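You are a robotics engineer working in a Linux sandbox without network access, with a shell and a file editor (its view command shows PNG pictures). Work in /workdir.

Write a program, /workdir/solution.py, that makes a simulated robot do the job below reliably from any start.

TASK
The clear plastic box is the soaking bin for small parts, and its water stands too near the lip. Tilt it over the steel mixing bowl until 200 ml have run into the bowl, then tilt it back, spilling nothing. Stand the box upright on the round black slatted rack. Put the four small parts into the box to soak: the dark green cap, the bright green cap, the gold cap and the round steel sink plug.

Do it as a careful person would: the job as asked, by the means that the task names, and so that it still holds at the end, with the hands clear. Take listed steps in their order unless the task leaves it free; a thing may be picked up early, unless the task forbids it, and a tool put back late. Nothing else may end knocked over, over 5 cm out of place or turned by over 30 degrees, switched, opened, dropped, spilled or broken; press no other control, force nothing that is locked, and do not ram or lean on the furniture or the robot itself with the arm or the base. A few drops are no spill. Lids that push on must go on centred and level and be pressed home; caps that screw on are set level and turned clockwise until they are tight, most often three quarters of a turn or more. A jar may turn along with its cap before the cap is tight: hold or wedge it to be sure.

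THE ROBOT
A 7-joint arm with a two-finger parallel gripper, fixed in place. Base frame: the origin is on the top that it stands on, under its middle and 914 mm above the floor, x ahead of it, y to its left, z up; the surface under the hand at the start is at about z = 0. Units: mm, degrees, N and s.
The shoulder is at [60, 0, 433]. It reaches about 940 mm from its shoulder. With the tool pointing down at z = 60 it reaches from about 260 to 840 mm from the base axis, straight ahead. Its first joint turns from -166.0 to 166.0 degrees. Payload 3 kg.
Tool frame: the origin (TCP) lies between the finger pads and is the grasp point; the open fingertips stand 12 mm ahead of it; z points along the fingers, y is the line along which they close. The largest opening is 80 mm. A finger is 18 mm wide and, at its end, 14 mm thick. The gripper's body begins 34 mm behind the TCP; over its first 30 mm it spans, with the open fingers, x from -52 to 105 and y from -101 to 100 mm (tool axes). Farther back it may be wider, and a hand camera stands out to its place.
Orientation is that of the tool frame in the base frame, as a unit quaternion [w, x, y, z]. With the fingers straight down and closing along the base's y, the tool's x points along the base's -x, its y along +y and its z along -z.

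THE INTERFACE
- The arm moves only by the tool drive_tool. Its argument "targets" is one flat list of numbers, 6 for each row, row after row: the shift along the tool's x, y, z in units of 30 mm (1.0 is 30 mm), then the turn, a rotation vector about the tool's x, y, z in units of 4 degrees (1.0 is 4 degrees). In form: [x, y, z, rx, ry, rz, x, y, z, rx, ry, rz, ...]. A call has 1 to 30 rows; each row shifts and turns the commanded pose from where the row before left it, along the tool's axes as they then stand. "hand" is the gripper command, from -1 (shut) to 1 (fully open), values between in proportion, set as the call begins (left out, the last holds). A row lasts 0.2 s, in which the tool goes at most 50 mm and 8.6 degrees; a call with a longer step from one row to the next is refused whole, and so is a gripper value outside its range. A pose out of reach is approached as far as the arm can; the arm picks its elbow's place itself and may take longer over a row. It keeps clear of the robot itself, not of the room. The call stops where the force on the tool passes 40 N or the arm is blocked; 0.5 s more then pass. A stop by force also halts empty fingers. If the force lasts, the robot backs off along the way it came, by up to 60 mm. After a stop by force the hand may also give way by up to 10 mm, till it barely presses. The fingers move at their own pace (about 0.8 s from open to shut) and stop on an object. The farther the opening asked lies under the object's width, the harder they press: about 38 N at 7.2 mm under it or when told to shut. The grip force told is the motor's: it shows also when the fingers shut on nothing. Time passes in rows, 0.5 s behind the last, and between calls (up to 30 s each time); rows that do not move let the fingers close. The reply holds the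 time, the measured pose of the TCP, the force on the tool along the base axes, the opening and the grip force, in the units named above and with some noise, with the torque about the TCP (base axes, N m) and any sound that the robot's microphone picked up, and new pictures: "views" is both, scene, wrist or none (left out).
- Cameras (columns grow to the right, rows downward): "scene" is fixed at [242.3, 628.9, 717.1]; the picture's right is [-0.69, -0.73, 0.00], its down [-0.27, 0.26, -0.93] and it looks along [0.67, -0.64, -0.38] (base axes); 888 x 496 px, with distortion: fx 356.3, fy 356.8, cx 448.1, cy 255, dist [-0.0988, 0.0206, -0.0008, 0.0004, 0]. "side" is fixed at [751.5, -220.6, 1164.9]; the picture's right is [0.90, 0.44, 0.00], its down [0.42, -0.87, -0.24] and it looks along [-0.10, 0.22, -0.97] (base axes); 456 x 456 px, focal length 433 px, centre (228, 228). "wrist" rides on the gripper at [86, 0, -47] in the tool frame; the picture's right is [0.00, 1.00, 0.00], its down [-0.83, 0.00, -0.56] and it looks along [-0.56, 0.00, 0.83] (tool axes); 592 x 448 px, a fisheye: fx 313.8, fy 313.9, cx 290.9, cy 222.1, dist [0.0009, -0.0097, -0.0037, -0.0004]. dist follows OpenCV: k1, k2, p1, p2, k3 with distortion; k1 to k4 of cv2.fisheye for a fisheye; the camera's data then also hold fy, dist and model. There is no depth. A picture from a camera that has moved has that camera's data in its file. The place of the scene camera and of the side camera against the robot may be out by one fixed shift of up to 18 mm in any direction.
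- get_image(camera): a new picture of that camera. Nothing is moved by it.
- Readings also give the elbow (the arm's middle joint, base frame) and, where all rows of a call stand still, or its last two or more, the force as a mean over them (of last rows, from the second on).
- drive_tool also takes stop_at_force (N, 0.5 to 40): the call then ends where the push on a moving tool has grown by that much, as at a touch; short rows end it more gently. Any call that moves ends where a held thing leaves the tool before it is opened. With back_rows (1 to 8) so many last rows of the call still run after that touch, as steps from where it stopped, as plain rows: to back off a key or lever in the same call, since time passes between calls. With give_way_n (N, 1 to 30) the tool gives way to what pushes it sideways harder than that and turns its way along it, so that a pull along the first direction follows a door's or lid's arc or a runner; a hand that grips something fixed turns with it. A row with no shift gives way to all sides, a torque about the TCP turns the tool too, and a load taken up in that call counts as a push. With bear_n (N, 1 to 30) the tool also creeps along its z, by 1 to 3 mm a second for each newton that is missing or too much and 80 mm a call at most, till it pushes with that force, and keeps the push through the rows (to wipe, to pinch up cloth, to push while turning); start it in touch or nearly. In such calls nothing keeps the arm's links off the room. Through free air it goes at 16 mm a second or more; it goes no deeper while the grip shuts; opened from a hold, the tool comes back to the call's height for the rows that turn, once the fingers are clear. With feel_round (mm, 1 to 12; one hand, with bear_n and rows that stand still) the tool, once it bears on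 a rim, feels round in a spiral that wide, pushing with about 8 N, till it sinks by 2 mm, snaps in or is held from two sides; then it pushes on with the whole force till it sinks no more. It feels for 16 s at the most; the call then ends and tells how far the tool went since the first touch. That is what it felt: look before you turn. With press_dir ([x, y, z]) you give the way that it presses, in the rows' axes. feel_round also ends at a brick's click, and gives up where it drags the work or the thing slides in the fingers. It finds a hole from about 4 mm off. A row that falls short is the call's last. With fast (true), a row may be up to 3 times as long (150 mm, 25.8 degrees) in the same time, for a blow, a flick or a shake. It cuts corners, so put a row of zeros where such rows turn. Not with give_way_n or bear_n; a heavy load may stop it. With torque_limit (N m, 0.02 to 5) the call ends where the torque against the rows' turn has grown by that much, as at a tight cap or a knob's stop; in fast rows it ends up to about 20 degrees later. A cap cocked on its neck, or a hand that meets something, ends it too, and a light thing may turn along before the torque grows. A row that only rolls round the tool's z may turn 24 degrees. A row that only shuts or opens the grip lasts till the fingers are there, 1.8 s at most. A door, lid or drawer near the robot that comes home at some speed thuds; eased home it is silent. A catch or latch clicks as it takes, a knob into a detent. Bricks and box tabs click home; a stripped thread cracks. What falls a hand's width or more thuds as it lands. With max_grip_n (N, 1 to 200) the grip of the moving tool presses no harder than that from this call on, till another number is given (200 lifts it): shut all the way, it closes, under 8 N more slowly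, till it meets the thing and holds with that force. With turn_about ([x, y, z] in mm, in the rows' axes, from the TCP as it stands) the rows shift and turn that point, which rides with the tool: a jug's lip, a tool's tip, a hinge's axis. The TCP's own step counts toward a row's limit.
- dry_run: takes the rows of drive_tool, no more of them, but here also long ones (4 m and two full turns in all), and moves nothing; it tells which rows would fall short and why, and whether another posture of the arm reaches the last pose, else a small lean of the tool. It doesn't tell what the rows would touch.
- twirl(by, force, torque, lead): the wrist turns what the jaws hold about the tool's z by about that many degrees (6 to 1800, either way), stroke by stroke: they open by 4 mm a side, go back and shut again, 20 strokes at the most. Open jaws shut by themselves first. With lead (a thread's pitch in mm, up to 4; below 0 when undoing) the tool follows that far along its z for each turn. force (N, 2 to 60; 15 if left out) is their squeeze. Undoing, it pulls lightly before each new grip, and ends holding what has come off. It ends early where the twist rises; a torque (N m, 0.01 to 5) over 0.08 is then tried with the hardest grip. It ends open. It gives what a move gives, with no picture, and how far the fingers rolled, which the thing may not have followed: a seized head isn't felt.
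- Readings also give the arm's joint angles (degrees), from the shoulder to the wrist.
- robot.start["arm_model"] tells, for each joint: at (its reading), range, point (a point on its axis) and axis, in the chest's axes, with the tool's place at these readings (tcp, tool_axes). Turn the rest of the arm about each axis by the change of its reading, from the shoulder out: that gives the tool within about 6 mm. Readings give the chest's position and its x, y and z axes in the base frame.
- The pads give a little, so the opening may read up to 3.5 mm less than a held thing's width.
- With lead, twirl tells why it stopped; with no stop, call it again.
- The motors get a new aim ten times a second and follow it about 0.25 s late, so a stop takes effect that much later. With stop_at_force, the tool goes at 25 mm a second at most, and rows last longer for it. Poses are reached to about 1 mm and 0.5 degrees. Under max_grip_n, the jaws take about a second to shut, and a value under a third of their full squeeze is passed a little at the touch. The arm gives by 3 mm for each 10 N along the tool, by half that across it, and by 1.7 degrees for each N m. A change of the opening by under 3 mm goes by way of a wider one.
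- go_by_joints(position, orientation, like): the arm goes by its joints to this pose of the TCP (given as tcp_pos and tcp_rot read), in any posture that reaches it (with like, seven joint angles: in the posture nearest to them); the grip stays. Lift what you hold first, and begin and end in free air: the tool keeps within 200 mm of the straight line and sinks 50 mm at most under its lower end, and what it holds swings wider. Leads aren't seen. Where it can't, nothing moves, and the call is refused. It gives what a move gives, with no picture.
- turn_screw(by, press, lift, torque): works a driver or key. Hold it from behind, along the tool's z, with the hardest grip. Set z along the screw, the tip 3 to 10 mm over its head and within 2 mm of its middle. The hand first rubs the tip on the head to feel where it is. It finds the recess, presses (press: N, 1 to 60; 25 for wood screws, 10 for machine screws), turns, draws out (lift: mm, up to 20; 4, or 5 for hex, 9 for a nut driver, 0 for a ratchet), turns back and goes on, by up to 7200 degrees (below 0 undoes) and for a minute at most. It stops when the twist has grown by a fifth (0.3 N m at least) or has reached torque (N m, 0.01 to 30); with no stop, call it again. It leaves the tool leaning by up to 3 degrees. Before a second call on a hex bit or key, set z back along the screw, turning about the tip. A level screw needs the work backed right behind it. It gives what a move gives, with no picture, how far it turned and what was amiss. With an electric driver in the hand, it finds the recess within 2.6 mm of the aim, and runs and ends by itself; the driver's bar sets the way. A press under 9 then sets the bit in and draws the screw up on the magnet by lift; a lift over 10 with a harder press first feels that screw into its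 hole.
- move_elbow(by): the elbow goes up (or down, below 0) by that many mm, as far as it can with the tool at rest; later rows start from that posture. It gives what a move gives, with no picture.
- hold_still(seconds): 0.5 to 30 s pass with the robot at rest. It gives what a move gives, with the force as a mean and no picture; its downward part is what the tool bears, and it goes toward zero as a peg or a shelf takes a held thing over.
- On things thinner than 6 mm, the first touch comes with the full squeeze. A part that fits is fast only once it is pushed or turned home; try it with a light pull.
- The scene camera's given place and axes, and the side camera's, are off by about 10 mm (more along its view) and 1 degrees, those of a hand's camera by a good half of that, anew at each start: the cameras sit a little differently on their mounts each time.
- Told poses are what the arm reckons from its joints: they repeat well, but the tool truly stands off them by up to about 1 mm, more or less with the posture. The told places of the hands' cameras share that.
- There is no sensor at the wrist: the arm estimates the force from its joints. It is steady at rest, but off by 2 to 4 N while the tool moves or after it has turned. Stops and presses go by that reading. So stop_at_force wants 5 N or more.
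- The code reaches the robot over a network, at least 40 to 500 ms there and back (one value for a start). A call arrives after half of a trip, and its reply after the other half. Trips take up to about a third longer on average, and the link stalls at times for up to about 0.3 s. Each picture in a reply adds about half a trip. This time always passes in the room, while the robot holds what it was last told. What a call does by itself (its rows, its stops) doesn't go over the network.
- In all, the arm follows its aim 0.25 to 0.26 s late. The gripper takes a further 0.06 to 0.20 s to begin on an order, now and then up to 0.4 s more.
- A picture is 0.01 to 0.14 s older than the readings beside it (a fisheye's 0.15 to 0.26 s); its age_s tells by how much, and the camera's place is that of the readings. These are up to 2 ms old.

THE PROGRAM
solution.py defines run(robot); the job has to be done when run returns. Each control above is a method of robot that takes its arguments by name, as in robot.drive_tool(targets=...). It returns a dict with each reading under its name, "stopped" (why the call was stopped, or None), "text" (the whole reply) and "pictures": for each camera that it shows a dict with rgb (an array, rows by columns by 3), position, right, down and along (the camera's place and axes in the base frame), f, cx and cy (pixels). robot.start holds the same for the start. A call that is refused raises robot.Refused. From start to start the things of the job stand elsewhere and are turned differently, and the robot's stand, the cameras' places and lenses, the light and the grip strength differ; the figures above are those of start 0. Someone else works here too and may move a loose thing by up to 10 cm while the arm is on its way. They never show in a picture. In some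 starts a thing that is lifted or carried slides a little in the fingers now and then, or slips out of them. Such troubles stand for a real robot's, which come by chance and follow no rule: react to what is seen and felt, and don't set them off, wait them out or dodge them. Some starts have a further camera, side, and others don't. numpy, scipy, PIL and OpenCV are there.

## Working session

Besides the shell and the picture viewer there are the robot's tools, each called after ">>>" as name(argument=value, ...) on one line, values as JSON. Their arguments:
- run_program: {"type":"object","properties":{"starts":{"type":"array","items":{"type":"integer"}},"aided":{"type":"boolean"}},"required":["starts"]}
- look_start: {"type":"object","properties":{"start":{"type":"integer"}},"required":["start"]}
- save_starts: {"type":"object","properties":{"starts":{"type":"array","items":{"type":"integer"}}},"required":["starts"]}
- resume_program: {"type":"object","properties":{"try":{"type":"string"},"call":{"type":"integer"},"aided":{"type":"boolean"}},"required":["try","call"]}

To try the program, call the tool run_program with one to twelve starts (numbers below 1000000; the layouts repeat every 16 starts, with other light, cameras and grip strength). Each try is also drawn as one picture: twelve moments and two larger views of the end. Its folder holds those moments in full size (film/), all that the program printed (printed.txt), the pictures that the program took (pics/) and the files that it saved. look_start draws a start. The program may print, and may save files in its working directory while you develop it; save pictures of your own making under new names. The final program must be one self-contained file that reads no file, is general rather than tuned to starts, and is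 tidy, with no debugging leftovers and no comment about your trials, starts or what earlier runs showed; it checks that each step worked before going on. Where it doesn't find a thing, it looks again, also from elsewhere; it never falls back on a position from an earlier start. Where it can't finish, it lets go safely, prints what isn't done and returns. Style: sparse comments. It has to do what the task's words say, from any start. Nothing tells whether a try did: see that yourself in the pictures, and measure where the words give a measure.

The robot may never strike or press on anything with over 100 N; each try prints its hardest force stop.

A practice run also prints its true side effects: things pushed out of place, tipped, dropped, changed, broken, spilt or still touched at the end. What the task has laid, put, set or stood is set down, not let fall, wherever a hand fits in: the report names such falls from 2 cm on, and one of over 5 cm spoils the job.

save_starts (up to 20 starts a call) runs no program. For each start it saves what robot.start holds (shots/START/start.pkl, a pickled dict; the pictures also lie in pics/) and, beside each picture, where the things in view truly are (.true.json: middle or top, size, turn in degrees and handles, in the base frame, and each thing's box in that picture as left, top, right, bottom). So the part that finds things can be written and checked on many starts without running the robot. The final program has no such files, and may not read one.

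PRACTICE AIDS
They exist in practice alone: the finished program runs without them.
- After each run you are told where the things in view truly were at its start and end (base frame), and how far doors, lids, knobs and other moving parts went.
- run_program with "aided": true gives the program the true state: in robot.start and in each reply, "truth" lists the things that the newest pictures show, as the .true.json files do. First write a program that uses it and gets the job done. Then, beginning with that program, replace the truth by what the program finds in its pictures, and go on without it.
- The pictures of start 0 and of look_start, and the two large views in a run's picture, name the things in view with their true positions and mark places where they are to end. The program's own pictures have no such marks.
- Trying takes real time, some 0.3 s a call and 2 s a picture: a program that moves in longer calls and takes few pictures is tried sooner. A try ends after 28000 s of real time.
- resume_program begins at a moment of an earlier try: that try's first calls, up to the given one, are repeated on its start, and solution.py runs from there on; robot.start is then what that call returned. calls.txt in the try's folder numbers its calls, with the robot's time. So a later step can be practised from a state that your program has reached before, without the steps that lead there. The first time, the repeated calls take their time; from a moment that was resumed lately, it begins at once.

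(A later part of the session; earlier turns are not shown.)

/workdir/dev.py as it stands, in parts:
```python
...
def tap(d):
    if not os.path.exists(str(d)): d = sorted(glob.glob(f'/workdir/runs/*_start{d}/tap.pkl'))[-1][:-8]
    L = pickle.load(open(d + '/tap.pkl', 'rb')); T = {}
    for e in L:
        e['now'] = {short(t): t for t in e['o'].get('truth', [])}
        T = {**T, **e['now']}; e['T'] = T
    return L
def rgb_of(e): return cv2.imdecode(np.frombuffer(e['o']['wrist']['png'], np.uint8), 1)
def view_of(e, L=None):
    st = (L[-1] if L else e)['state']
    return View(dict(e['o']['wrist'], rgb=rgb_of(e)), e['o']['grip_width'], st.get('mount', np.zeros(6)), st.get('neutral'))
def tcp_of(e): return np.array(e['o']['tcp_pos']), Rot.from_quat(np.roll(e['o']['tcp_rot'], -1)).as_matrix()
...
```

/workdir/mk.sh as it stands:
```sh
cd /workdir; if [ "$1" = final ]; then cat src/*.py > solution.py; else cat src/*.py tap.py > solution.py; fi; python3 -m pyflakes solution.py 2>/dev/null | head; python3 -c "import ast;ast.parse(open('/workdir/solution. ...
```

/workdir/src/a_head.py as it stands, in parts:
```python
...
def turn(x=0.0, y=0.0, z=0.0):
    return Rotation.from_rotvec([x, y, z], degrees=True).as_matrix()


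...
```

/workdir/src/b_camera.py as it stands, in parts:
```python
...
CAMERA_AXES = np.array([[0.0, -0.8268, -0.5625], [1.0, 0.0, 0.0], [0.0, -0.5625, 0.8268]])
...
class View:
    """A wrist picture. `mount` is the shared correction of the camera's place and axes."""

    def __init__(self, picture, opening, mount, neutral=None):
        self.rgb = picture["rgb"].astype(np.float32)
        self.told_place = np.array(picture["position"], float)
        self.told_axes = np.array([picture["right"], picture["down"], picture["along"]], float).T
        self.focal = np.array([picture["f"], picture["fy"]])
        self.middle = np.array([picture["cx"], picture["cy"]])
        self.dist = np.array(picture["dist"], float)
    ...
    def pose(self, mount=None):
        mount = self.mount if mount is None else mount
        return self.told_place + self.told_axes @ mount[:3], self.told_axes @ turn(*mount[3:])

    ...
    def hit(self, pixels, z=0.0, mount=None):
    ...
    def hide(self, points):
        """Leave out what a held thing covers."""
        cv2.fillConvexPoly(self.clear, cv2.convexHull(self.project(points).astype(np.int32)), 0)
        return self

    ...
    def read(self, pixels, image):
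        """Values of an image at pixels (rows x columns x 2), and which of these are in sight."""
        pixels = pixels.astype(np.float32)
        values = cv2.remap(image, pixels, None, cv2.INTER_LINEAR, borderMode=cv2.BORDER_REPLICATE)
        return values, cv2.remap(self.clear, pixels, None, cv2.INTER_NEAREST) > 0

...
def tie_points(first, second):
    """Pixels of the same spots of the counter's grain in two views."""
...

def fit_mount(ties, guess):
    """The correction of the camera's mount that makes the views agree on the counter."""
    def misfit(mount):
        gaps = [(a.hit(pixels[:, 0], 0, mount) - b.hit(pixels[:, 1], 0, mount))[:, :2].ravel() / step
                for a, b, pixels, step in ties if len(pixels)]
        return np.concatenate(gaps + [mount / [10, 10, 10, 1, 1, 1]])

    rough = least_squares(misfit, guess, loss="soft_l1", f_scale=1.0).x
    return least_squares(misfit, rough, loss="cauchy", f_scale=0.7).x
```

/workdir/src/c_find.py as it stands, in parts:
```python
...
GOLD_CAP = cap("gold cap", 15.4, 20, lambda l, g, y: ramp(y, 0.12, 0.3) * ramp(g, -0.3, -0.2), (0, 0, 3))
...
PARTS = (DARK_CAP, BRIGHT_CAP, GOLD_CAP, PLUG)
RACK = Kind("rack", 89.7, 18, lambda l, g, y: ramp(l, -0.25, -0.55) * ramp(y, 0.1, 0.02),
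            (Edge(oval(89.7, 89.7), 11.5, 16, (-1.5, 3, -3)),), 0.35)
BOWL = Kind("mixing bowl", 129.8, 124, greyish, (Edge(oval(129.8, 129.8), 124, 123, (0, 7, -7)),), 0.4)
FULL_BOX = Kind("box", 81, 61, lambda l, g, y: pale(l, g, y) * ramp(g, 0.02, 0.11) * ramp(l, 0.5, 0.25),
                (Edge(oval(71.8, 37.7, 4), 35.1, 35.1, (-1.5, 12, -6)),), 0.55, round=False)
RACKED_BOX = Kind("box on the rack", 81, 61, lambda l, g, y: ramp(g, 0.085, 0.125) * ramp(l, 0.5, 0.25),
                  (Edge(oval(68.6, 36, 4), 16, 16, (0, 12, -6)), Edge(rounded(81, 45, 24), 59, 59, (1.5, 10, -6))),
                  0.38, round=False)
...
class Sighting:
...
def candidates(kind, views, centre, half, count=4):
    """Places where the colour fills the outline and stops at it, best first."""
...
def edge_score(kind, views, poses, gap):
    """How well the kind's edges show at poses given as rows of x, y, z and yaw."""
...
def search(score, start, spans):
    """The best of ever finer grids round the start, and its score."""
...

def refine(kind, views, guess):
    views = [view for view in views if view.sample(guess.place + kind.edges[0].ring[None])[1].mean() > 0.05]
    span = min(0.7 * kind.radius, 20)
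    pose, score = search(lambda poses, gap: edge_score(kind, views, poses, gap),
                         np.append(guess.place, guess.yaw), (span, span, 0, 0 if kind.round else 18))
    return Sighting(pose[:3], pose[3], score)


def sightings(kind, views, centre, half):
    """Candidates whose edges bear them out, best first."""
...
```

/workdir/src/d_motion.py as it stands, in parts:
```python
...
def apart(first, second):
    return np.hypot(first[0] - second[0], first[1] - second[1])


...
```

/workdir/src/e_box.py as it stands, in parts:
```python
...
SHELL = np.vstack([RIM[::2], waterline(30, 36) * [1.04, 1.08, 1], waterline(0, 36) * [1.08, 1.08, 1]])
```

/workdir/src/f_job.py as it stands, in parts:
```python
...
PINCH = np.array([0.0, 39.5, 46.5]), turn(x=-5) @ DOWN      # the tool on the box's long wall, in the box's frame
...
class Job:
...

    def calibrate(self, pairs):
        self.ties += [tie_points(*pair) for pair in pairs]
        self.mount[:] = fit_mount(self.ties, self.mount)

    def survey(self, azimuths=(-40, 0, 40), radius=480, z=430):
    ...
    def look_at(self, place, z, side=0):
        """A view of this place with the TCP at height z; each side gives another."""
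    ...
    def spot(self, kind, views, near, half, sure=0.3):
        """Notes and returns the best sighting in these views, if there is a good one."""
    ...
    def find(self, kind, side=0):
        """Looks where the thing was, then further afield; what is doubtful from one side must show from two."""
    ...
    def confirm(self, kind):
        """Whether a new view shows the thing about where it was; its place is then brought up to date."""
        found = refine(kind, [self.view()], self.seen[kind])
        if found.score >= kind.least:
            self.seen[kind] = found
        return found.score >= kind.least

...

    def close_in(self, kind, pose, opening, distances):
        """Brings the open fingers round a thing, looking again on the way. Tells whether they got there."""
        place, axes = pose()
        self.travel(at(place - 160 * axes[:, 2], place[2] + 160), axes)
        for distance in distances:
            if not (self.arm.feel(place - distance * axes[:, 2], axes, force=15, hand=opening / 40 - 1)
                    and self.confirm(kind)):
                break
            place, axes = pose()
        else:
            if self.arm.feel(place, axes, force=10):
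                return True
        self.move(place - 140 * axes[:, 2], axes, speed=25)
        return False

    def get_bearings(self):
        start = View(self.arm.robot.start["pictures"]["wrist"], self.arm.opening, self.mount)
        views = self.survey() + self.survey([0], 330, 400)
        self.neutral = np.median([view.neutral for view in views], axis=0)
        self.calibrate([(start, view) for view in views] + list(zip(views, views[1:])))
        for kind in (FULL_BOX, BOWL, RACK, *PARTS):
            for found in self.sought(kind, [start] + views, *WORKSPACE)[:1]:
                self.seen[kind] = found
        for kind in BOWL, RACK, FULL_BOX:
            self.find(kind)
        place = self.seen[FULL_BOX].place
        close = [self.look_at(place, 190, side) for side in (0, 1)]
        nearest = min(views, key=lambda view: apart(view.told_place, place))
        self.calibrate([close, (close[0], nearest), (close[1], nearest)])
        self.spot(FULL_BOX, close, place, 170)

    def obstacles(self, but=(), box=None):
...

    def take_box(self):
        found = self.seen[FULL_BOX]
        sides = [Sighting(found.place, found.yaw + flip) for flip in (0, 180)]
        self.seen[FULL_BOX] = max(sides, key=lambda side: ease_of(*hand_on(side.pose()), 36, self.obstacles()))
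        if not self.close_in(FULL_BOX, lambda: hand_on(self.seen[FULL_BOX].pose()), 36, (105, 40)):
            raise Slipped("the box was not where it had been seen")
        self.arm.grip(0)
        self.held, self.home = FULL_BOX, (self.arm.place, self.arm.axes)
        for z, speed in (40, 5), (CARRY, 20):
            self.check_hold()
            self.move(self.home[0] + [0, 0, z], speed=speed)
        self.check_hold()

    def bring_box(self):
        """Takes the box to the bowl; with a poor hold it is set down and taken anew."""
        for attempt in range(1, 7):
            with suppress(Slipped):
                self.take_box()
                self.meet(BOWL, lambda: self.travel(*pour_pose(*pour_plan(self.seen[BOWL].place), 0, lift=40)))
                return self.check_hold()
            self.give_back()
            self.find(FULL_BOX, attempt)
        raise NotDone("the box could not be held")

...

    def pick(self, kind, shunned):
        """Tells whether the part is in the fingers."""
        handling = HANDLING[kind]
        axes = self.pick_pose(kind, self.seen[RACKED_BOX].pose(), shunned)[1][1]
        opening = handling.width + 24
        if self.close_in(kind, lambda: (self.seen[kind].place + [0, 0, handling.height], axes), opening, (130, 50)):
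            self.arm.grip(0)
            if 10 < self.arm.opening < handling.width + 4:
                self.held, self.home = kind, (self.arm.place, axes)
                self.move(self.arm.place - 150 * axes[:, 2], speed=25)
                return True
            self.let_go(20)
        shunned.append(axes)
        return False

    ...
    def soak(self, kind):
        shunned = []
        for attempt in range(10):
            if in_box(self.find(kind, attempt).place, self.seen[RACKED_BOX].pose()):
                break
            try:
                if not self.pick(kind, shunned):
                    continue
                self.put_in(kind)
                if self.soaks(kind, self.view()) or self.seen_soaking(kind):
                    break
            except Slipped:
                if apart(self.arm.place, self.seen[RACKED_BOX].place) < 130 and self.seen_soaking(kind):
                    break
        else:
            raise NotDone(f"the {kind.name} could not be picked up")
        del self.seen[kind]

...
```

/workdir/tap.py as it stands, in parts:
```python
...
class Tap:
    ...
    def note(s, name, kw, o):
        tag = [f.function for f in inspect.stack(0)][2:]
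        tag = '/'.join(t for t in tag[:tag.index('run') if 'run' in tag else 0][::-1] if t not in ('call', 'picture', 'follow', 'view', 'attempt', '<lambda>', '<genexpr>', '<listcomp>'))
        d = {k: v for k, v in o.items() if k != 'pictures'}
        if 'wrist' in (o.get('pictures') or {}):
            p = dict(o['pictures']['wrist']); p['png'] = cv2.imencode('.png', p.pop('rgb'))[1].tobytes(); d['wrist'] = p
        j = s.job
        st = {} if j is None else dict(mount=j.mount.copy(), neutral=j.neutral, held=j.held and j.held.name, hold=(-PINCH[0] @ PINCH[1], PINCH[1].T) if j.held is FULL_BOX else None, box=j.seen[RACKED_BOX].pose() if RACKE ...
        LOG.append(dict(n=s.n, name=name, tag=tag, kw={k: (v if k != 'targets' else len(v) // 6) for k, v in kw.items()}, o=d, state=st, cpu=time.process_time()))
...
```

View /workdir/v/m.png

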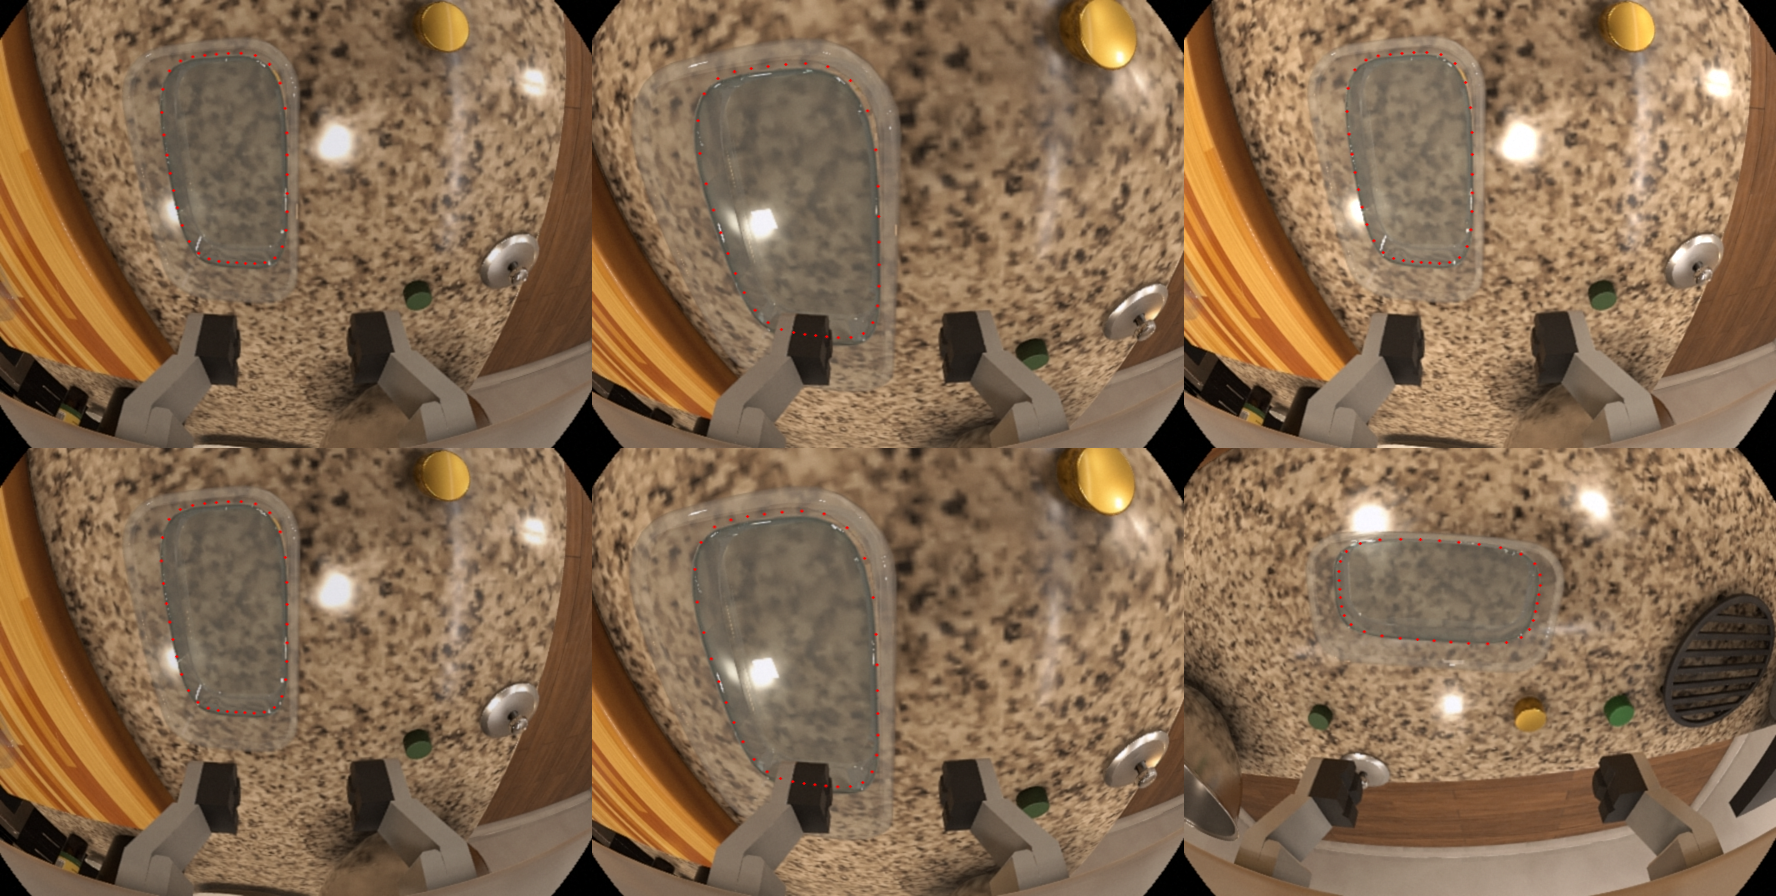

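```bash
cd /workdir && cat > conf.py <<'E'
from dev import *
from multiprocessing import Pool
K={k.name:k for k in (*PARTS,RACK,BOWL,FULL_BOX,RACKED_BOX)}
TN={'dark green cap':'dark','bright green cap':'bright','gold cap':'gold','sink plug':'plug','rack':'rack','mixing bowl':'bowl','box':'box','box on the rack':'box'}
def job(f):
    L=tap(f[:-8]); out=[]; rng=np.random.default_rng(1)
    if L[-1]['state'].get('neutral') is None: return out
    order=['dark green cap','bright green cap','gold cap','sink plug']
    for i,e in enumerate(L):
        tag=e['tag']; st=e['state']
        if not tag.endswith('confirm') or 'wrist' not in e['o'] or 'seen' not in st: continue
        if 'take_box' in tag: n='box'
        elif 'bring_box/meet' in tag: n='mixing bowl'
        elif 'stand_box/meet' in tag: n='rack'
        elif 'pick/' in tag:
            p=np.array(e['o']['tcp_pos']); c=[k for k in order if k in st['seen']]
            if not c: continue
            n=min(c,key=lambda k:apart(st['seen'][k][0],p))
        else: n='box on the rack'
        if n not in st['seen'] or TN[n] not in e['T']: continue
        v=view_of(e,L)
        if st['held']=='box':
            p,R=tcp_of(e); ax=R@PINCH[1].T; v.hide(p-ax@PINCH[0]+SHELL@ax.T)
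        s=st['seen'][n]; t=np.array(e['T'][TN[n]]['centre'])
        if apart(t,s[0])>10: continue
        f0=refine(K[n],[v],Sighting(s[0],s[1]))
        fal=[]
        for d in (45,70,100):
            a=rng.uniform(0,6.28); g=refine(K[n],[v],Sighting(s[0]+d*np.array([np.cos(a),np.sin(a),0]),s[1]))
            if apart(g.place,t)>12: fal.append(g.score)
        out.append((n,f[-20:-8],e['n'],round(e['o']['tcp_pos'][2]),f0.score,apart(f0.place,t),fal))
    return out
if __name__=='__main__':
    with Pool(os.cpu_count()) as P: R=sum(P.map(job,sorted(glob.glob('/workdir/runs/0[23]*/tap.pkl'))),[])
    pickle.dump(R,open('conf.pkl','wb'))
    for n in K:
        r=[x for x in R if x[0]==n]; sc=np.array([x[4] for x in r]); fa=np.array(sum([x[6] for x in r],[])); er=np.array([x[5] for x in r])
        print(n,len(r),'least',K[n].least,'true',np.percentile(sc,[0,2,10,50]).round(2),'false',np.percentile(fa,[50,90,98,100]).round(2),'err',np.percentile(er,[50,90,100]).round(1))
        print('    ',[(x[1][-3:],x[3],round(float(x[4]),2)) for x in sorted(r,key=lambda x:x[4])[:10]])
E
nproc; time python3 conf.py
```

```text
2
dark green cap 82 least 0.15 true [0.43 0.45 0.55 0.62] false [0.06 0.12 0.17 0.26] err [0.9 1.8 4.5]
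     [('187', 69, 0.43), ('191', 70, 0.44), ('233', 71, 0.45), ('227', 68, 0.46), ('177', 70, 0.52), ('191', 150, 0.53), ('176', 150, 0.54), ('209', 70, 0.54), ('177', 150, 0.55), ('187', 151, 0.57)]
bright green cap 83 least 0.15 true [0.25 0.51 0.63 0.75] false [0.03 0.06 0.1  0.33] err [1.2 2.1 5.4]
     [('187', 91, 0.25), ('219', 151, 0.51), ('233', 71, 0.52), ('187', 152, 0.52), ('187', 151, 0.52), ('212', 151, 0.56), ('180', 150, 0.59), ('230', 151, 0.62), ('228', 151, 0.62), ('187', 69, 0.63)]
gold cap 82 least 0.15 true [0.7  0.77 0.8  0.85] false [0.04 0.08 0.1  0.11] err [0.9 1.5 3.4]
     [('233', 152, 0.7), ('185', 152, 0.77), ('231', 152, 0.78), ('177', 152, 0.79), ('183', 152, 0.79), ('230', 152, 0.79), ('247', 153, 0.8), ('234', 152, 0.8), ('190', 152, 0.8), ('217', 152, 0.8)]
sink plug 95 least 0.22 true [0.18 0.27 0.35 0.49] false [0.13 0.19 0.24 0.31] err [0.9 1.8 5.1]
     [('209', 73, 0.18), ('177', 76, 0.27), ('233', 74, 0.27), ('176', 73, 0.31), ('176', 73, 0.32), ('225', 73, 0.32), ('225', 73, 0.32), ('210', 73, 0.34), ('208', 73, 0.34), ('184', 73, 0.35)]
rack 41 least 0.35 true [0.53 0.58 0.67 0.73] false [0.11 0.18 0.22 0.24] err [0.6 1.2 4.4]
     [('189', 99, 0.53), ('233', 99, 0.6), ('218', 100, 0.64), ('176', 99, 0.66), ('176', 99, 0.67), ('213', 99, 0.67), ('229', 100, 0.68), ('179', 99, 0.69), ('211', 99, 0.69), ('182', 100, 0.7)]
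mixing bowl 34 least 0.4 true [0.65 0.65 0.69 0.75] false [0.21 0.32 0.35 0.43] err [1.5 2.7 3.9]
     [('224', 228, 0.65), ('213', 228, 0.65), ('214', 228, 0.68), ('210', 227, 0.69), ('176', 226, 0.7), ('228', 228, 0.71), ('176', 227, 0.71), ('184', 227, 0.72), ('212', 228, 0.72), ('225', 228, 0.72)]
box 105 least 0.55 true [0.44 0.48 0.63 0.9 ] false [0.22 0.36 0.42 0.45] err [0.9 2.2 6.3]
     [('233', 86, 0.44), ('233', 87, 0.48), ('233', 87, 0.48), ('233', 86, 0.48), ('233', 86, 0.5), ('233', 152, 0.5), ('233', 86, 0.58), ('233', 152, 0.62), ('233', 151, 0.62), ('233', 150, 0.62)]
box on the rack 248 least 0.38 true [0.   0.42 0.49 0.66] false [0.2  0.3  0.35 0.39] err [ 0.8  1.6 37.9]
     [('233', 225, 0.0), ('184', 175, 0.37), ('219', 175, 0.37), ('191', 175, 0.4), ('213', 175, 0.42), ('212', 175, 0.42), ('179', 175, 0.43), ('233', 175, 0.43), ('209', 175, 0.43), ('178', 175, 0.43)]
real	1m33.909s
user	2m32.272s
sys	0m9.849s
```

```bash
cd /workdir && cat > zfit.py <<'E'
from dev import *
def go(d):
    L=tap(d); print(d[-12:], L[-1]['state']['mount'], L[-1]['state']['neutral'])
    k=0
    for i,e in enumerate(L):
        if e['tag'].endswith('take_box/close_in/confirm') or e['tag']=='get_bearings/look_at':
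            v=view_of(e,L); t=e['T']['box']
            pose,sc=search(lambda p,g: edge_score(FULL_BOX,[v],p,g),np.array([*t['centre'][:2],0,t['yaw']]),(8,8,10,4))
            p,R=tcp_of(e)
            print('  ',e['n'],round(e['o']['tcp_pos'][2]),'err',(pose-[*t['centre'][:2],0,t['yaw']]).round(1),'toolx',R[:2,0].round(1),round(sc,2)); k+=1
            if k==4: break
for d in sys.argv[1:]: go(d)
E
python3 zfit.py runs/03[12]_start233 runs/031_start22[456] runs/032_start22[789]
```

```text
031_start233 [ 0.64  5.81 -1.38  0.38  0.19  0.74] [ 4.85 -0.22  0.38]
   16 190 err [1.4 0.1 3.8 0.6] toolx [-1.   0.2] 0.88
   18 190 err [ 1.7 -1.5  3.9  0.6] toolx [-0.1 -1. ] 0.81
   21 151 err [1.5 0.5 3.1 0.5] toolx [-1.   0.2] 0.89
   23 86 err [1.7 0.2 3.4 0.5] toolx [-1.   0.2] 0.94
032_start233 [ 0.46  6.13 -2.27  0.39  0.19  0.82] [ 4.86 -0.22  0.38]
   16 190 err [ 1.2 -0.2  4.6  0.4] toolx [-1.   0.2] 0.88
   18 190 err [ 1.7 -2.2  4.7  0.7] toolx [-0.1 -1. ] 0.81
   21 152 err [1.5 0.3 4.  0.4] toolx [-1.   0.2] 0.9
   23 86 err [1.5 0.5 4.3 0.4] toolx [-1.   0.2] 0.95
031_start224 [ 3.35 -0.32 -6.07 -0.34 -0.43  0.5 ] [ 4.75 -0.18  0.38]
   16 190 err [ 0.9 -0.3 -0.5 -0.4] toolx [-0.9  0.3] 0.87
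   18 190 err [ 0.3  0.3 -0.4 -0.3] toolx [-0.2 -1. ] 0.81
   21 151 err [ 0.5 -0.3 -0.8 -0.2] toolx [-1.   0.2] 0.91
   23 86 err [ 0.6 -0.2 -0.3 -0.3] toolx [-1.   0.2] 0.91
031_start225 [-3.4   0.75 -7.69  0.14  0.35 -0.14] [ 4.7  -0.11  0.3 ]
   16 190 err [-0.1  0.8 -0.1 -0.1] toolx [-0.9 -0.5] 0.78
   18 190 err [-0.5  0.8 -0.7 -0.6] toolx [ 0.7 -0.7] 0.9
   21 150 err [ 0.   0.9 -0.6 -0.3] toolx [ 0.7 -0.8] 0.93
   23 86 err [-0.3  0.8 -0.6 -0.4] toolx [ 0.7 -0.8] 0.93
031_start226 [-2.87 -2.73 -6.09 -0.02 -0.02  0.67] [ 4.76 -0.18  0.36]
   16 190 err [ 0.4 -0.5 -0.6 -0.2] toolx [-0.8 -0.6] 0.83
   18 190 err [ 0.  -0.1 -0.1 -0. ] toolx [ 0.7 -0.7] 0.68
   21 152 err [ 0.8 -0.6 -1.  -0.5] toolx [-0.9 -0.3] 0.87
   23 86 err [ 1.3 -0.6 -1.2 -0.2] toolx [-0.9 -0.3] 0.83
032_start227 [ 0.21  1.3  -2.   -0.19 -0.37  0.28] [ 4.7  -0.19  0.38]
   16 190 err [ 0.2 -0.5  1.2  0.1] toolx [-0.9 -0.5] 0.87
   18 190 err [ 0.5 -0.4  1.1  0.2] toolx [ 0.6 -0.8] 0.79
   21 152 err [ 0.4 -0.6  0.8  0.1] toolx [-0.9 -0.4] 0.92
   23 86 err [ 0.5 -0.5  1.1  0.2] toolx [-0.9 -0.4] 0.95
032_start228 [ 2.36 -7.74 -2.71 -0.23 -0.14  0.01] [ 4.93 -0.21  0.4 ]
   16 190 err [ 0.3 -0.8  0.1 -0.7] toolx [-0.9  0.3] 0.75
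   18 190 err [-0.1 -1.3  0.6 -0.6] toolx [-0.2 -1. ] 0.91
   21 152 err [-0.1 -1.3  0.1 -0.5] toolx [-0.1 -1. ] 0.9
   23 86 err [-0.1 -0.9 -0.2 -0.5] toolx [-0.1 -1. ] 0.81
032_start229 [ 0.8   1.21 -0.9   0.24 -0.63 -0.21] [ 4.85 -0.2   0.39]
   16 190 err [-0.3 -0.3  1.6 -0.6] toolx [-1.   0.2] 0.84
   18 190 err [ 0.1 -0.7  0.4 -0.4] toolx [-0.1 -1. ] 0.91
   21 151 err [ 0.2 -0.8  0.1 -0.6] toolx [ 0. -1.] 0.88
   23 87 err [ 0.1 -0.5  0.4 -0.5] toolx [ 0. -1.] 0.93
```

```bash
cd /workdir && cat > zfit2.py <<'E'
from dev import *
from multiprocessing import Pool
def go(d):
    L=tap(d); out={}
    if L[-1]['state'].get('neutral') is None: return d,out
    def fit(kind,views,t,sp):
        pose,sc=search(lambda p,g: edge_score(kind,views,p,g),np.array([*t['centre'][:2],0,t['yaw']]),sp)
        return pose[2]
    cl=[e for e in L if e['tag']=='get_bearings/look_at']
    if len(cl)==2: out['box']=fit(FULL_BOX,[view_of(e,L) for e in cl],cl[0]['T']['box'],(8,8,10,4))
    fl=[e for e in L if e['tag']=='get_bearings/find/look_at']
    r=[e for e in fl if 'rack' in e['T'] and apart(e['T']['rack']['centre'],e['o']['tcp_pos'])<130]
    if r: out['rack']=fit(RACK,[view_of(r[0],L)],r[0]['T']['rack'],(8,8,10,0))
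    g=[e for e in L if e['tag'].endswith('pick/close_in/confirm') and e['o']['tcp_pos'][2]<100 and apart(e['T']['gold']['centre'],e['o']['tcp_pos'])<20]
    if g: out['gold']=fit(GOLD_CAP,[view_of(g[0],L)],g[0]['T']['gold'],(8,8,10,0))
    out['mz']=L[-1]['state']['mount'][2]
    return d,out
if __name__=='__main__':
    with Pool(2) as P: R=P.map(go,[f[:-8] for f in sorted(glob.glob('/workdir/runs/0[23]*/tap.pkl'))])
    for d,o in R:
        if o: print(d[-12:],' '.join('%s %.1f'%kv for kv in o.items()))
E
python3 zfit2.py
```

```text
021_start166 box 0.1 rack -0.2 mz 1.3
021_start168 box -0.1 rack 0.1 mz 10.6
021_start171 box 0.9 rack 0.5 mz -5.9
021_start173 box 0.1 rack -1.2 mz -7.5
022_start176 box 0.5 rack 0.1 mz 12.4
022_start177 box 0.3 rack -0.1 gold -0.3 mz 12.8
022_start178 box 0.9 rack 0.5 gold 0.6 mz -7.1
022_start179 box 0.0 rack -0.7 gold -1.2 mz -1.3
022_start180 box -0.2 rack -0.7 gold -0.0 mz -2.1
022_start181 box 0.3 rack 0.9 gold -0.9 mz -6.6
022_start182 box -0.5 rack -2.2 gold -3.4 mz -11.4
022_start183 box 0.1 rack -0.9 gold -0.9 mz -0.1
025_start176 box 0.0 rack -0.5 gold -0.8 mz 12.9
025_start184 box 0.3 rack -0.1 gold -1.2 mz -5.5
025_start185 box -0.2 rack -0.3 gold -1.1 mz 5.4
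025_start186 box -0.1 rack -0.4 gold -0.9 mz 7.2
025_start187 box 0.0 rack -0.4 gold -0.3 mz 3.8
025_start188 box -0.1 rack -0.5 gold -0.7 mz 1.6
025_start189 box -0.1 rack -0.6 gold -0.7 mz 12.8
025_start190 box -0.2 rack -1.1 gold -1.4 mz -5.1
025_start191 box 0.4 rack -0.5 gold -1.2 mz -5.7
026_start176 box 0.1 rack -0.6 mz 12.7
027_start176 mz 12.4
028_start187 mz 3.8
029_start187 gold 0.0 mz 3.8
030_start208 box 0.8 rack 0.3 gold -0.2 mz 3.5
030_start209 box 0.0 rack 0.2 gold -0.3 mz 12.5
030_start210 box 0.3 rack 1.0 gold 0.2 mz 3.3
030_start211 box -0.4 rack -0.6 gold -0.9 mz 1.3
030_start212 box 0.1 rack 0.0 gold -0.2 mz 3.8
030_start213 box 0.4 rack 0.1 gold -1.5 mz -2.6
030_start214 box 0.3 rack 0.1 gold -0.5 mz -0.9
030_start215 box 1.0 rack 0.0 gold -0.6 mz -2.2
030_start217 box 0.3 rack -0.1 gold -0.5 mz 9.1
030_start218 box -0.1 rack -1.5 gold -1.6 mz 0.1
030_start219 box -0.1 rack -0.4 gold -2.0 mz -2.1
030_start220 box -0.7 rack -1.5 gold -1.9 mz 5.9
031_start224 box 0.1 rack -0.7 gold -0.9 mz -6.1
031_start225 box -0.2 rack -0.5 gold -1.5 mz -7.7
031_start226 box -0.2 rack -1.1 gold -2.7 mz -6.1
031_start231 box 0.0 rack -0.9 gold -1.4 mz -0.0
031_start233 box 3.0 rack 1.4 gold 2.5 mz -1.4
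031_start234 box 0.1 rack -0.8 gold -1.0 mz -5.2
032_start227 box 0.9 rack 1.1 gold 0.3 mz -2.0
032_start228 box 0.4 rack 0.3 gold -0.0 mz -2.7
032_start229 box 0.9 rack 0.8 gold -0.4 mz -0.9
032_start230 box 0.1 rack 0.2 gold -0.8 mz -15.0
032_start233 box 3.6 rack 2.5 mz -2.3
032_start247 box 0.3 rack -0.1 gold -1.3 mz -3.9
```

```bash
cd /workdir && cat > ties.py <<'E'
from dev import *
def ties_of(L):
    mount=np.zeros(6); neutral=L[-1]['state']['neutral']
    mk=lambda e: View(dict(e['o']['wrist'], rgb=rgb_of(e)), e['o']['grip_width'], mount, neutral)
    start=mk(L[0]); views=[mk(e) for e in L if e['tag'] in('get_bearings/survey',)][:4]
    T=[tie_points(*p) for p in [(start,v) for v in views]+list(zip(views,views[1:]))]
    mount[:]=fit_mount(T,mount); m1=mount.copy()
    close=[mk(e) for e in L if e['tag']=='get_bearings/look_at']; place=L[-1]['T']['box']['centre']
    place=[e for e in L if e['tag']=='get_bearings/look_at'][0]['T']['box']['centre']
    nearest=min(views,key=lambda v:apart(v.told_place,place))
    T+=[tie_points(*p) for p in [close,(close[0],nearest),(close[1],nearest)]]
    mount[:]=fit_mount(T,mount)
    return T,mount,m1,close,views,start
if __name__=='__main__':
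  for d in sys.argv[1:]:
    L=tap(d); T,mount,m1,close,views,start=ties_of(L); print(d[-12:],m1,mount)
    for a,b,px,step in T:
        if len(px)==0: print('   0'); continue
        g=(a.hit(px[:,0])-b.hit(px[:,1]))[:,:2]
        print('  ',a.told_place.round(),b.told_place.round(),len(px),'med',np.median(g,0),'mad',np.median(np.abs(g-np.median(g,0)),0))
E
python3 ties.py runs/032_start233 runs/030_start217 runs/025_start185
```

```text
032_start233 [ 4.41  8.75 -2.02  0.68  0.23  0.55] [ 0.46  6.13 -2.27  0.39  0.19  0.82]
   [330. 250. 474.] [374. 264. 498.] 71 med [-1.36  0.04] mad [0.26 0.08]
   [330. 250. 474.] [470.  -0. 498.] 91 med [-0.91  0.7 ] mad [0.29 0.43]
   [330. 250. 474.] [ 374. -263.  497.] 98 med [0.23 0.47] mad [0.49 0.84]
   [330. 250. 474.] [320.   1. 468.] 108 med [-2.07  0.67] mad [0.69 0.6 ]
   [374. 264. 498.] [470.  -0. 498.] 90 med [0.36 0.6 ] mad [0.2 0.4]
   [470.  -0. 498.] [ 374. -263.  497.] 94 med [ 1.25 -0.5 ] mad [0.16 0.5 ]
   [ 374. -263.  497.] [320.   1. 468.] 94 med [-2.54  0.05] mad [0.35 0.38]
   [465. -99. 238.] [ 543. -206.  237.] 167 med [0.21 0.21] mad [0.27 0.52]
   [465. -99. 238.] [470.  -0. 498.] 76 med [ 0.62 -0.4 ] mad [1.07 0.93]
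   [ 543. -206.  237.] [470.  -0. 498.] 83 med [-0.4   0.09] mad [1.79 1.23]
030_start217 [ 0.4   5.91  8.62 -0.57 -0.15  0.18] [ 2.26  4.68  9.13 -0.61 -0.09 -0.02]
   [470.  21. 463.] [373. 264. 498.] 72 med [ 0.32 -0.34] mad [0.11 0.18]
   [470.  21. 463.] [469.   0. 498.] 143 med [ 0.4  -0.42] mad [0.13 0.21]
   [470.  21. 463.] [ 373. -263.  498.] 94 med [ 0.05 -0.32] mad [0.15 0.34]
   [373. 264. 498.] [469.   0. 498.] 88 med [ 0.1  -0.07] mad [0.09 0.17]
   [469.   0. 498.] [ 373. -263.  498.] 111 med [-0.28  0.26] mad [0.12 0.2 ]
   [ 461. -102.  238.] [ 538. -209.  237.] 163 med [0.03 0.01] mad [0.22 0.13]
   [ 461. -102.  238.] [469.   0. 498.] 75 med [0.56 0.21] mad [0.14 0.14]
   [ 538. -209.  237.] [469.   0. 498.] 75 med [0.55 0.26] mad [0.35 0.18]
025_start185 [-1.41  5.48  5.53  0.11  0.04 -0.6 ] [-2.12  5.26  5.38  0.04  0.08 -0.58]
   [337. 324. 465.] [373. 263. 498.] 55 med [ 0.08 -0.32] mad [0.14 0.2 ]
   [337. 324. 465.] [470.  -1. 498.] 81 med [-0.1   0.05] mad [0.13 0.17]
   [337. 324. 465.] [ 374. -264.  497.] 88 med [ 0.04 -0.12] mad [0.16 0.27]
   [373. 263. 498.] [470.  -1. 498.] 69 med [-0.17  0.45] mad [0.07 0.15]
   [470.  -1. 498.] [ 374. -264.  497.] 97 med [ 0.14 -0.09] mad [0.14 0.19]
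   [ 461. -103.  238.] [ 538. -209.  237.] 171 med [0.03 0.05] mad [0.12 0.12]
   [ 461. -103.  238.] [470.  -1. 498.] 74 med [0.38 0.23] mad [0.13 0.1 ]
   [ 538. -209.  237.] [470.  -1. 498.] 76 med [0.34 0.2 ] mad [0.13 0.16]
```

```bash
cd /workdir && cat > ties2.py <<'E'
from ties import *
for d in sys.argv[1:]:
    L=tap(d); T,mount,m1,close,views,start=ties_of(L); allv=[start]+views+close
    f0=start.focal.copy(); c0=start.middle.copy(); d0=start.dist.copy()
    print(d[-12:],f0,c0,d0,[L[0]['o']['wrist'].get(k) for k in ('model','age_s')])
    def run(free):
        def mis(x):
            ex=np.zeros(5); ex[free]=x[6:]
            for v in allv: v.focal=f0*(1+ex[1]/100); v.middle=c0+ex[2:4]; v.dist=d0+[ex[4]/100,0,0,0]
            return np.concatenate([(a.hit(px[:,0],ex[0],x[:6])-b.hit(px[:,1],ex[0],x[:6]))[:,:2].ravel()/s for a,b,px,s in T if len(px)]+[x[:6]/[10,10,10,1,1,1]])
        r=least_squares(mis,np.r_[mount,np.zeros(len(free))],loss='cauchy',f_scale=0.7)
        print('  ',free,r.x,'cost',round(r.cost,1),'n',len(r.fun))
    for free in ([],[0],[1],[2,3],[4],[1,4],[0,1,2,3,4]): run(free)
E
python3 ties2.py runs/032_start233 runs/030_start217 runs/022_start182
```

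```text
032_start233 [313.8 313.9] [290.9 222.1] [ 0.   -0.01 -0.   -0.  ] ['fisheye', 0.244]
   [] [ 0.46  6.13 -2.27  0.39  0.19  0.82] cost 388.5 n 1950
   [0] [ 0.5   2.37  2.64  0.26  0.13  0.93 -5.24] cost 343.6 n 1950
   [1] [ 0.09  5.1   1.94  0.31  0.26  0.8  -0.64] cost 364.8 n 1950
   [2, 3] [ 0.35  5.6  -2.34  0.82 -0.1   0.83 -1.66 -2.68] cost 368.7 n 1950
   [4] [ 0.22  5.65 -1.74  0.31  0.24  0.8  -0.28] cost 379.7 n 1950
   [1, 4] [ 0.13  5.11  2.64  0.33  0.25  0.8  -0.81  0.18] cost 363.1 n 1950
   [0, 1, 2, 3, 4] [ 0.41  0.73  5.67  0.67  0.11  0.99 -5.26 -0.44 -0.09 -3.33 -0.07] cost 290.7 n 1950
030_start217 [313.8 313.9] [290.9 222.1] [ 0.   -0.01 -0.   -0.  ] ['fisheye', 0.218]
   [] [ 2.26  4.68  9.13 -0.61 -0.09 -0.02] cost 111.6 n 1648
   [0] [ 2.25  5.66  8.04 -0.57 -0.09 -0.02  1.39] cost 103.5 n 1648
   [1] [ 2.24  4.5   9.79 -0.63 -0.08 -0.02 -0.1 ] cost 109.3 n 1648
   [2, 3] [ 2.29  4.64  9.13 -0.61  0.08 -0.01  0.94 -0.  ] cost 110.0 n 1648
   [4] [ 2.21  4.46  9.44 -0.64 -0.08 -0.02 -0.12] cost 107.2 n 1648
   [1, 4] [ 2.21  4.46  9.41 -0.64 -0.08 -0.02  0.01 -0.12] cost 107.2 n 1648
   [0, 1, 2, 3, 4] [ 2.24  6.03  8.17 -0.68  0.06 -0.02  1.96 -0.07  0.75  0.72 -0.05] cost 95.6 n 1648
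022_start182 [313.8 313.9] [290.9 222.1] [ 0.   -0.01 -0.   -0.  ] ['fisheye', 0.174]
   [] [ -1.38   1.81 -11.35   0.05   0.21  -0.23] cost 175.5 n 1548
   [0] [ -1.4    1.62 -11.12   0.04   0.22  -0.24  -0.29] cost 175.3 n 1548
   [1] [ -1.39   1.53 -10.09   0.03   0.21  -0.23  -0.2 ] cost 171.8 n 1548
   [2, 3] [ -1.5    2.04 -11.44  -0.08  -0.09  -0.27  -1.77   0.85] cost 167.5 n 1548
   [4] [ -1.43   1.53 -10.84   0.01   0.22  -0.23  -0.19] cost 169.9 n 1548
   [1, 4] [ -1.43   1.5  -10.59   0.01   0.22  -0.23  -0.05  -0.16] cost 169.8 n 1548
   [0, 1, 2, 3, 4] [ -1.5    1.87 -11.06  -0.11  -0.05  -0.26   0.11  -0.    -1.5    0.84  -0.17] cost 163.0 n 1548
```

```bash
cd /workdir && cp -r src src_bak032 && python3 - <<'E'
p='src/b_camera.py'; s=open(p).read()
s=s.replace('''        return self.told_place + self.told_axes @ mount[:3], self.told_axes @ turn(*mount[3:])''',
'''        return self.told_place + self.told_axes @ (mount[:3] @ CAMERA_AXES), self.told_axes @ turn(*mount[3:])''')
s=s.replace('''`mount` is the shared correction of the camera's place and axes.''','''`mount` is the shared correction of the camera's place (in tool axes) and of its axes.''')
a=s.index('def fit_mount')
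s=s[:a]+'''def fit_mount(ties, guess, free):
    """The correction of the camera's mount that makes the views agree on the counter; only `free` terms change."""
    def mount_with(terms):
        mount = guess.copy()
        mount[free] = terms
        return mount

    def misfit(terms):
        mount = mount_with(terms)
        gaps = [(a.hit(pixels[:, 0], 0, mount) - b.hit(pixels[:, 1], 0, mount))[:, :2].ravel() / step
                for a, b, pixels, step in ties if len(pixels)]
        return np.concatenate(gaps + [mount / [10, 10, 10, 1, 1, 1]])

    rough = least_squares(misfit, guess[free], loss="soft_l1", f_scale=1.0).x
    return mount_with(least_squares(misfit, rough, loss="cauchy", f_scale=0.7).x)
'''
open(p,'w').write(s)
p='src/c_find.py'; s=open(p).read()
s=s.replace('def refine(kind, views, guess):','def refine(kind, views, guess, rise=0):')
s=s.replace('(span, span, 0, 0 if kind.round else 18))','(span, span, rise, 0 if kind.round else 18))')
open(p,'w').write(s)
p='src/f_job.py'; s=open(p).read()
s=s.replace('''    def calibrate(self, pairs):
        self.ties += [tie_points(*pair) for pair in pairs]
        self.mount[:] = fit_mount(self.ties, self.mount)
''','''    def calibrate(self, pairs, free=range(6)):
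        self.ties += [tie_points(*pair) for pair in pairs]
        self.mount[:] = fit_mount(self.ties, self.mount, list(free))
''')
s=s.replace('''        place = self.seen[FULL_BOX].place
        close = [self.look_at(place, 190, side) for side in (0, 1)]
        nearest = min(views, key=lambda view: apart(view.told_place, place))
        self.calibrate([close, (close[0], nearest), (close[1], nearest)])
        self.spot(FULL_BOX, close, place, 170)
''','''        self.calibrate_at_box(views)

    def calibrate_at_box(self, views):
        """The waterline's known size tells the camera's height better than the counter's grain does."""
        place = self.seen[FULL_BOX].place
        close = [self.look_at(place, 190, side) for side in (0, 1)]
        nearest = min(views, key=lambda view: apart(view.told_place, place))
        self.calibrate([close, (close[0], nearest), (close[1], nearest)])
        sights = [refine(FULL_BOX, [view], found, rise=8)
                  for view in close for found in sightings(FULL_BOX, [view], place, 170)[:1]]
        if rises := [sight.place[2] for sight in sights if sight.score > 0.65]:
            self.mount[2] += np.mean(rises)
            self.calibrate([], free=(0, 1, 3, 4, 5))
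        self.spot(FULL_BOX, close, place, 170)
''')
open(p,'w').write(s)
p='tap.py'; s=open(p).read()
s=s.replace('dict(mount=j.mount.copy(),','dict(toolmount=1, mount=j.mount.copy(),'); open(p,'w').write(s)
p='dev.py'; s=open(p).read()
s=s.replace('''        T = {**T, **e['now']}; e['T'] = T
''','''        T = {**T, **e['now']}; e['T'] = T
        if 'mount' in e['state'] and not e['state'].get('toolmount'): e['state']['mount'][:3] = CAMERA_AXES @ e['state']['mount'][:3]
'''); open(p,'w').write(s)
E
cat > recal.py <<'E'
from dev import *
from multiprocessing import Pool
K={k.name:k for k in (*PARTS,RACK,BOWL,FULL_BOX,RACKED_BOX)}
TN={'dark green cap':'dark','bright green cap':'bright','gold cap':'gold','sink plug':'plug','rack':'rack','mixing bowl':'bowl','box':'box','box on the rack':'box'}
class R: start=dict(tcp_pos=[0,0,0],tcp_rot=[0,0,1,0],grip_width=80,stopped=None)
def job(f):
    L=tap(f[:-8]); out=[]
    cl=[e for e in L if e['tag']=='get_bearings/look_at' or e['tag'].endswith('calibrate_at_box/look_at')]
    if len(cl)!=2 or 'box' not in cl[0]['T']: return out
    j=Job(R); j.neutral=L[-1]['state']['neutral']
    mk=lambda e: View(dict(e['o']['wrist'], rgb=rgb_of(e)), e['o']['grip_width'], j.mount, j.neutral)
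    start=mk(L[0]); views=[mk(e) for e in L if e['tag']=='get_bearings/survey'][:4]
    j.calibrate([(start,v) for v in views]+list(zip(views,views[1:])))
    s=cl[0]['state']['seen']['box']; j.seen[FULL_BOX]=Sighting(s[0],s[1])
    j.look_at=lambda p,z,side: mk(cl[side]); t0=time.process_time()
    j.calibrate_at_box(views); cpu=time.process_time()-t0
    old=L[-1]['state']['mount']; new=j.mount.copy()
    order=['dark green cap','bright green cap','gold cap','sink plug']
    for i,e in enumerate(L):
        tag=e['tag']; st=e['state']
        if not tag.endswith('confirm') or 'wrist' not in e['o'] or 'seen' not in st: continue
        if 'take_box' in tag: n='box'
        elif 'bring_box/meet' in tag or 'stand_box/meet' in tag: continue
        elif 'pick/' in tag:
            p=np.array(e['o']['tcp_pos']); c=[k for k in order if k in st['seen']]
            if not c or p[2]>110: continue
            n=min(c,key=lambda k:apart(st['seen'][k][0],p))
        elif 'put_in' in tag: n='box on the rack'
        else: continue
        if n not in st['seen'] or TN[n] not in e['now']: continue
        v=mk(e); s=st['seen'][n]; t=np.array(e['T'][TN[n]]['centre'])
        if apart(t,s[0])>10: continue
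        r=[]
        for m in old,new:
            j.mount[:]=m; g=refine(K[n],[v],Sighting(s[0],s[1])); r+=[g.score,apart(g.place,t)]
        out.append((n,f[-20:-8],*r))
    print(f[-20:-8],(new-old).round(2),round(cpu,1),flush=True) if abs(new-old)[2]>1.2 else 0
    return out
if __name__=='__main__':
    with Pool(2) as P: Rr=sum(P.map(job,sorted(glob.glob('/workdir/runs/0[23]*/tap.pkl'))),[])
    for n in K:
        r=np.array([x[2:] for x in Rr if x[0]==n])
        if len(r): print(n,len(r),'score old',np.percentile(r[:,0],[0,5,50]),'new',np.percentile(r[:,2],[0,5,50]),'err old',np.percentile(r[:,1],[50,90,100]),'new',np.percentile(r[:,3],[50,90,100]))
E
time python3 recal.py
```

```text
031_start233 [-1.03 -0.12  3.82 -0.02 -0.01  0.06] 4.7
032_start233 [-1.04  0.08  4.2  -0.04 -0.04  0.04] 4.7
dark green cap 38 score old [0.44 0.46 0.63] new [0.48 0.5  0.62] err old [1.16 1.89 4.53] new [1.15 1.75 2.12]
bright green cap 39 score old [0.52 0.65 0.75] new [0.63 0.66 0.76] err old [1.47 2.17 2.96] new [1.54 2.06 3.08]
gold cap 39 score old [0.81 0.83 0.88] new [0.83 0.84 0.89] err old [0.68 1.32 3.25] new [0.74 1.3  2.45]
sink plug 46 score old [0.18 0.28 0.41] new [0.17 0.31 0.41] err old [0.87 1.43 5.05] new [0.9  1.43 2.77]
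box 101 score old [0.44 0.5  0.89] new [0.76 0.83 0.9 ] err old [0.88 2.19 6.28] new [0.86 2.21 2.73]
box on the rack 157 score old [0.43 0.52 0.67] new [0.4  0.52 0.66] err old [0.8  1.48 3.27] new [0.77 1.46 4.25]
real	4m46.390s
user	7m20.206s
sys	1m18.145s
```

```bash
cd /workdir && python3 - <<'E'
p='src/f_job.py'; s=open(p).read()
def rep(a,b):
    global s
    assert s.count(a)==1,(s.count(a),a); s=s.replace(a,b)
rep('''                  for view in close for found in sightings(FULL_BOX, [view], place, 170)[:1]]''',
    '''                  for view in close for found in candidates(FULL_BOX, [view], place, 170, count=2)]''')
rep('''    def close_in(self, kind, pose, opening, distances):
        """Brings the open fingers round a thing, looking again on the way. Tells whether they got there."""
''','''    def close_in(self, kind, pose, opening, distances, attempt):
        """Brings the open fingers round a thing, looking again on the way. Tells whether they got there."""
        trusted = attempt > 2       # by then it has been found from several sides
''')
rep('''                    and self.confirm(kind)):''','''                    and (self.confirm(kind) or trusted)):''')
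rep('def take_box(self):','def take_box(self, attempt):')
rep('''36, (105, 40)):''','''36, (105, 40), attempt):''')
rep('''        for attempt in range(1, 7):
            with suppress(Slipped):
                self.take_box()''','''        for attempt in range(7):
            with suppress(Slipped):
                self.take_box(attempt)''')
rep('''            self.find(FULL_BOX, attempt)''','''            self.find(FULL_BOX, attempt + 1)''')
rep('def pick(self, kind, shunned):','def pick(self, kind, attempt, shunned):')
rep('''        opening = handling.width + 24
        if self.close_in(kind, lambda: (self.seen[kind].place + [0, 0, handling.height], axes), opening, (130, 50)):
''','''        if self.close_in(kind, lambda: (self.seen[kind].place + [0, 0, handling.height], axes),
                         handling.width + 24, (130, 50), attempt):
''')
rep('self.pick(kind, shunned)','self.pick(kind, attempt, shunned)')
open(p,'w').write(s)
E
sh mk.sh; awk 'length>120' src/*.py
```

```text
(no output)
```

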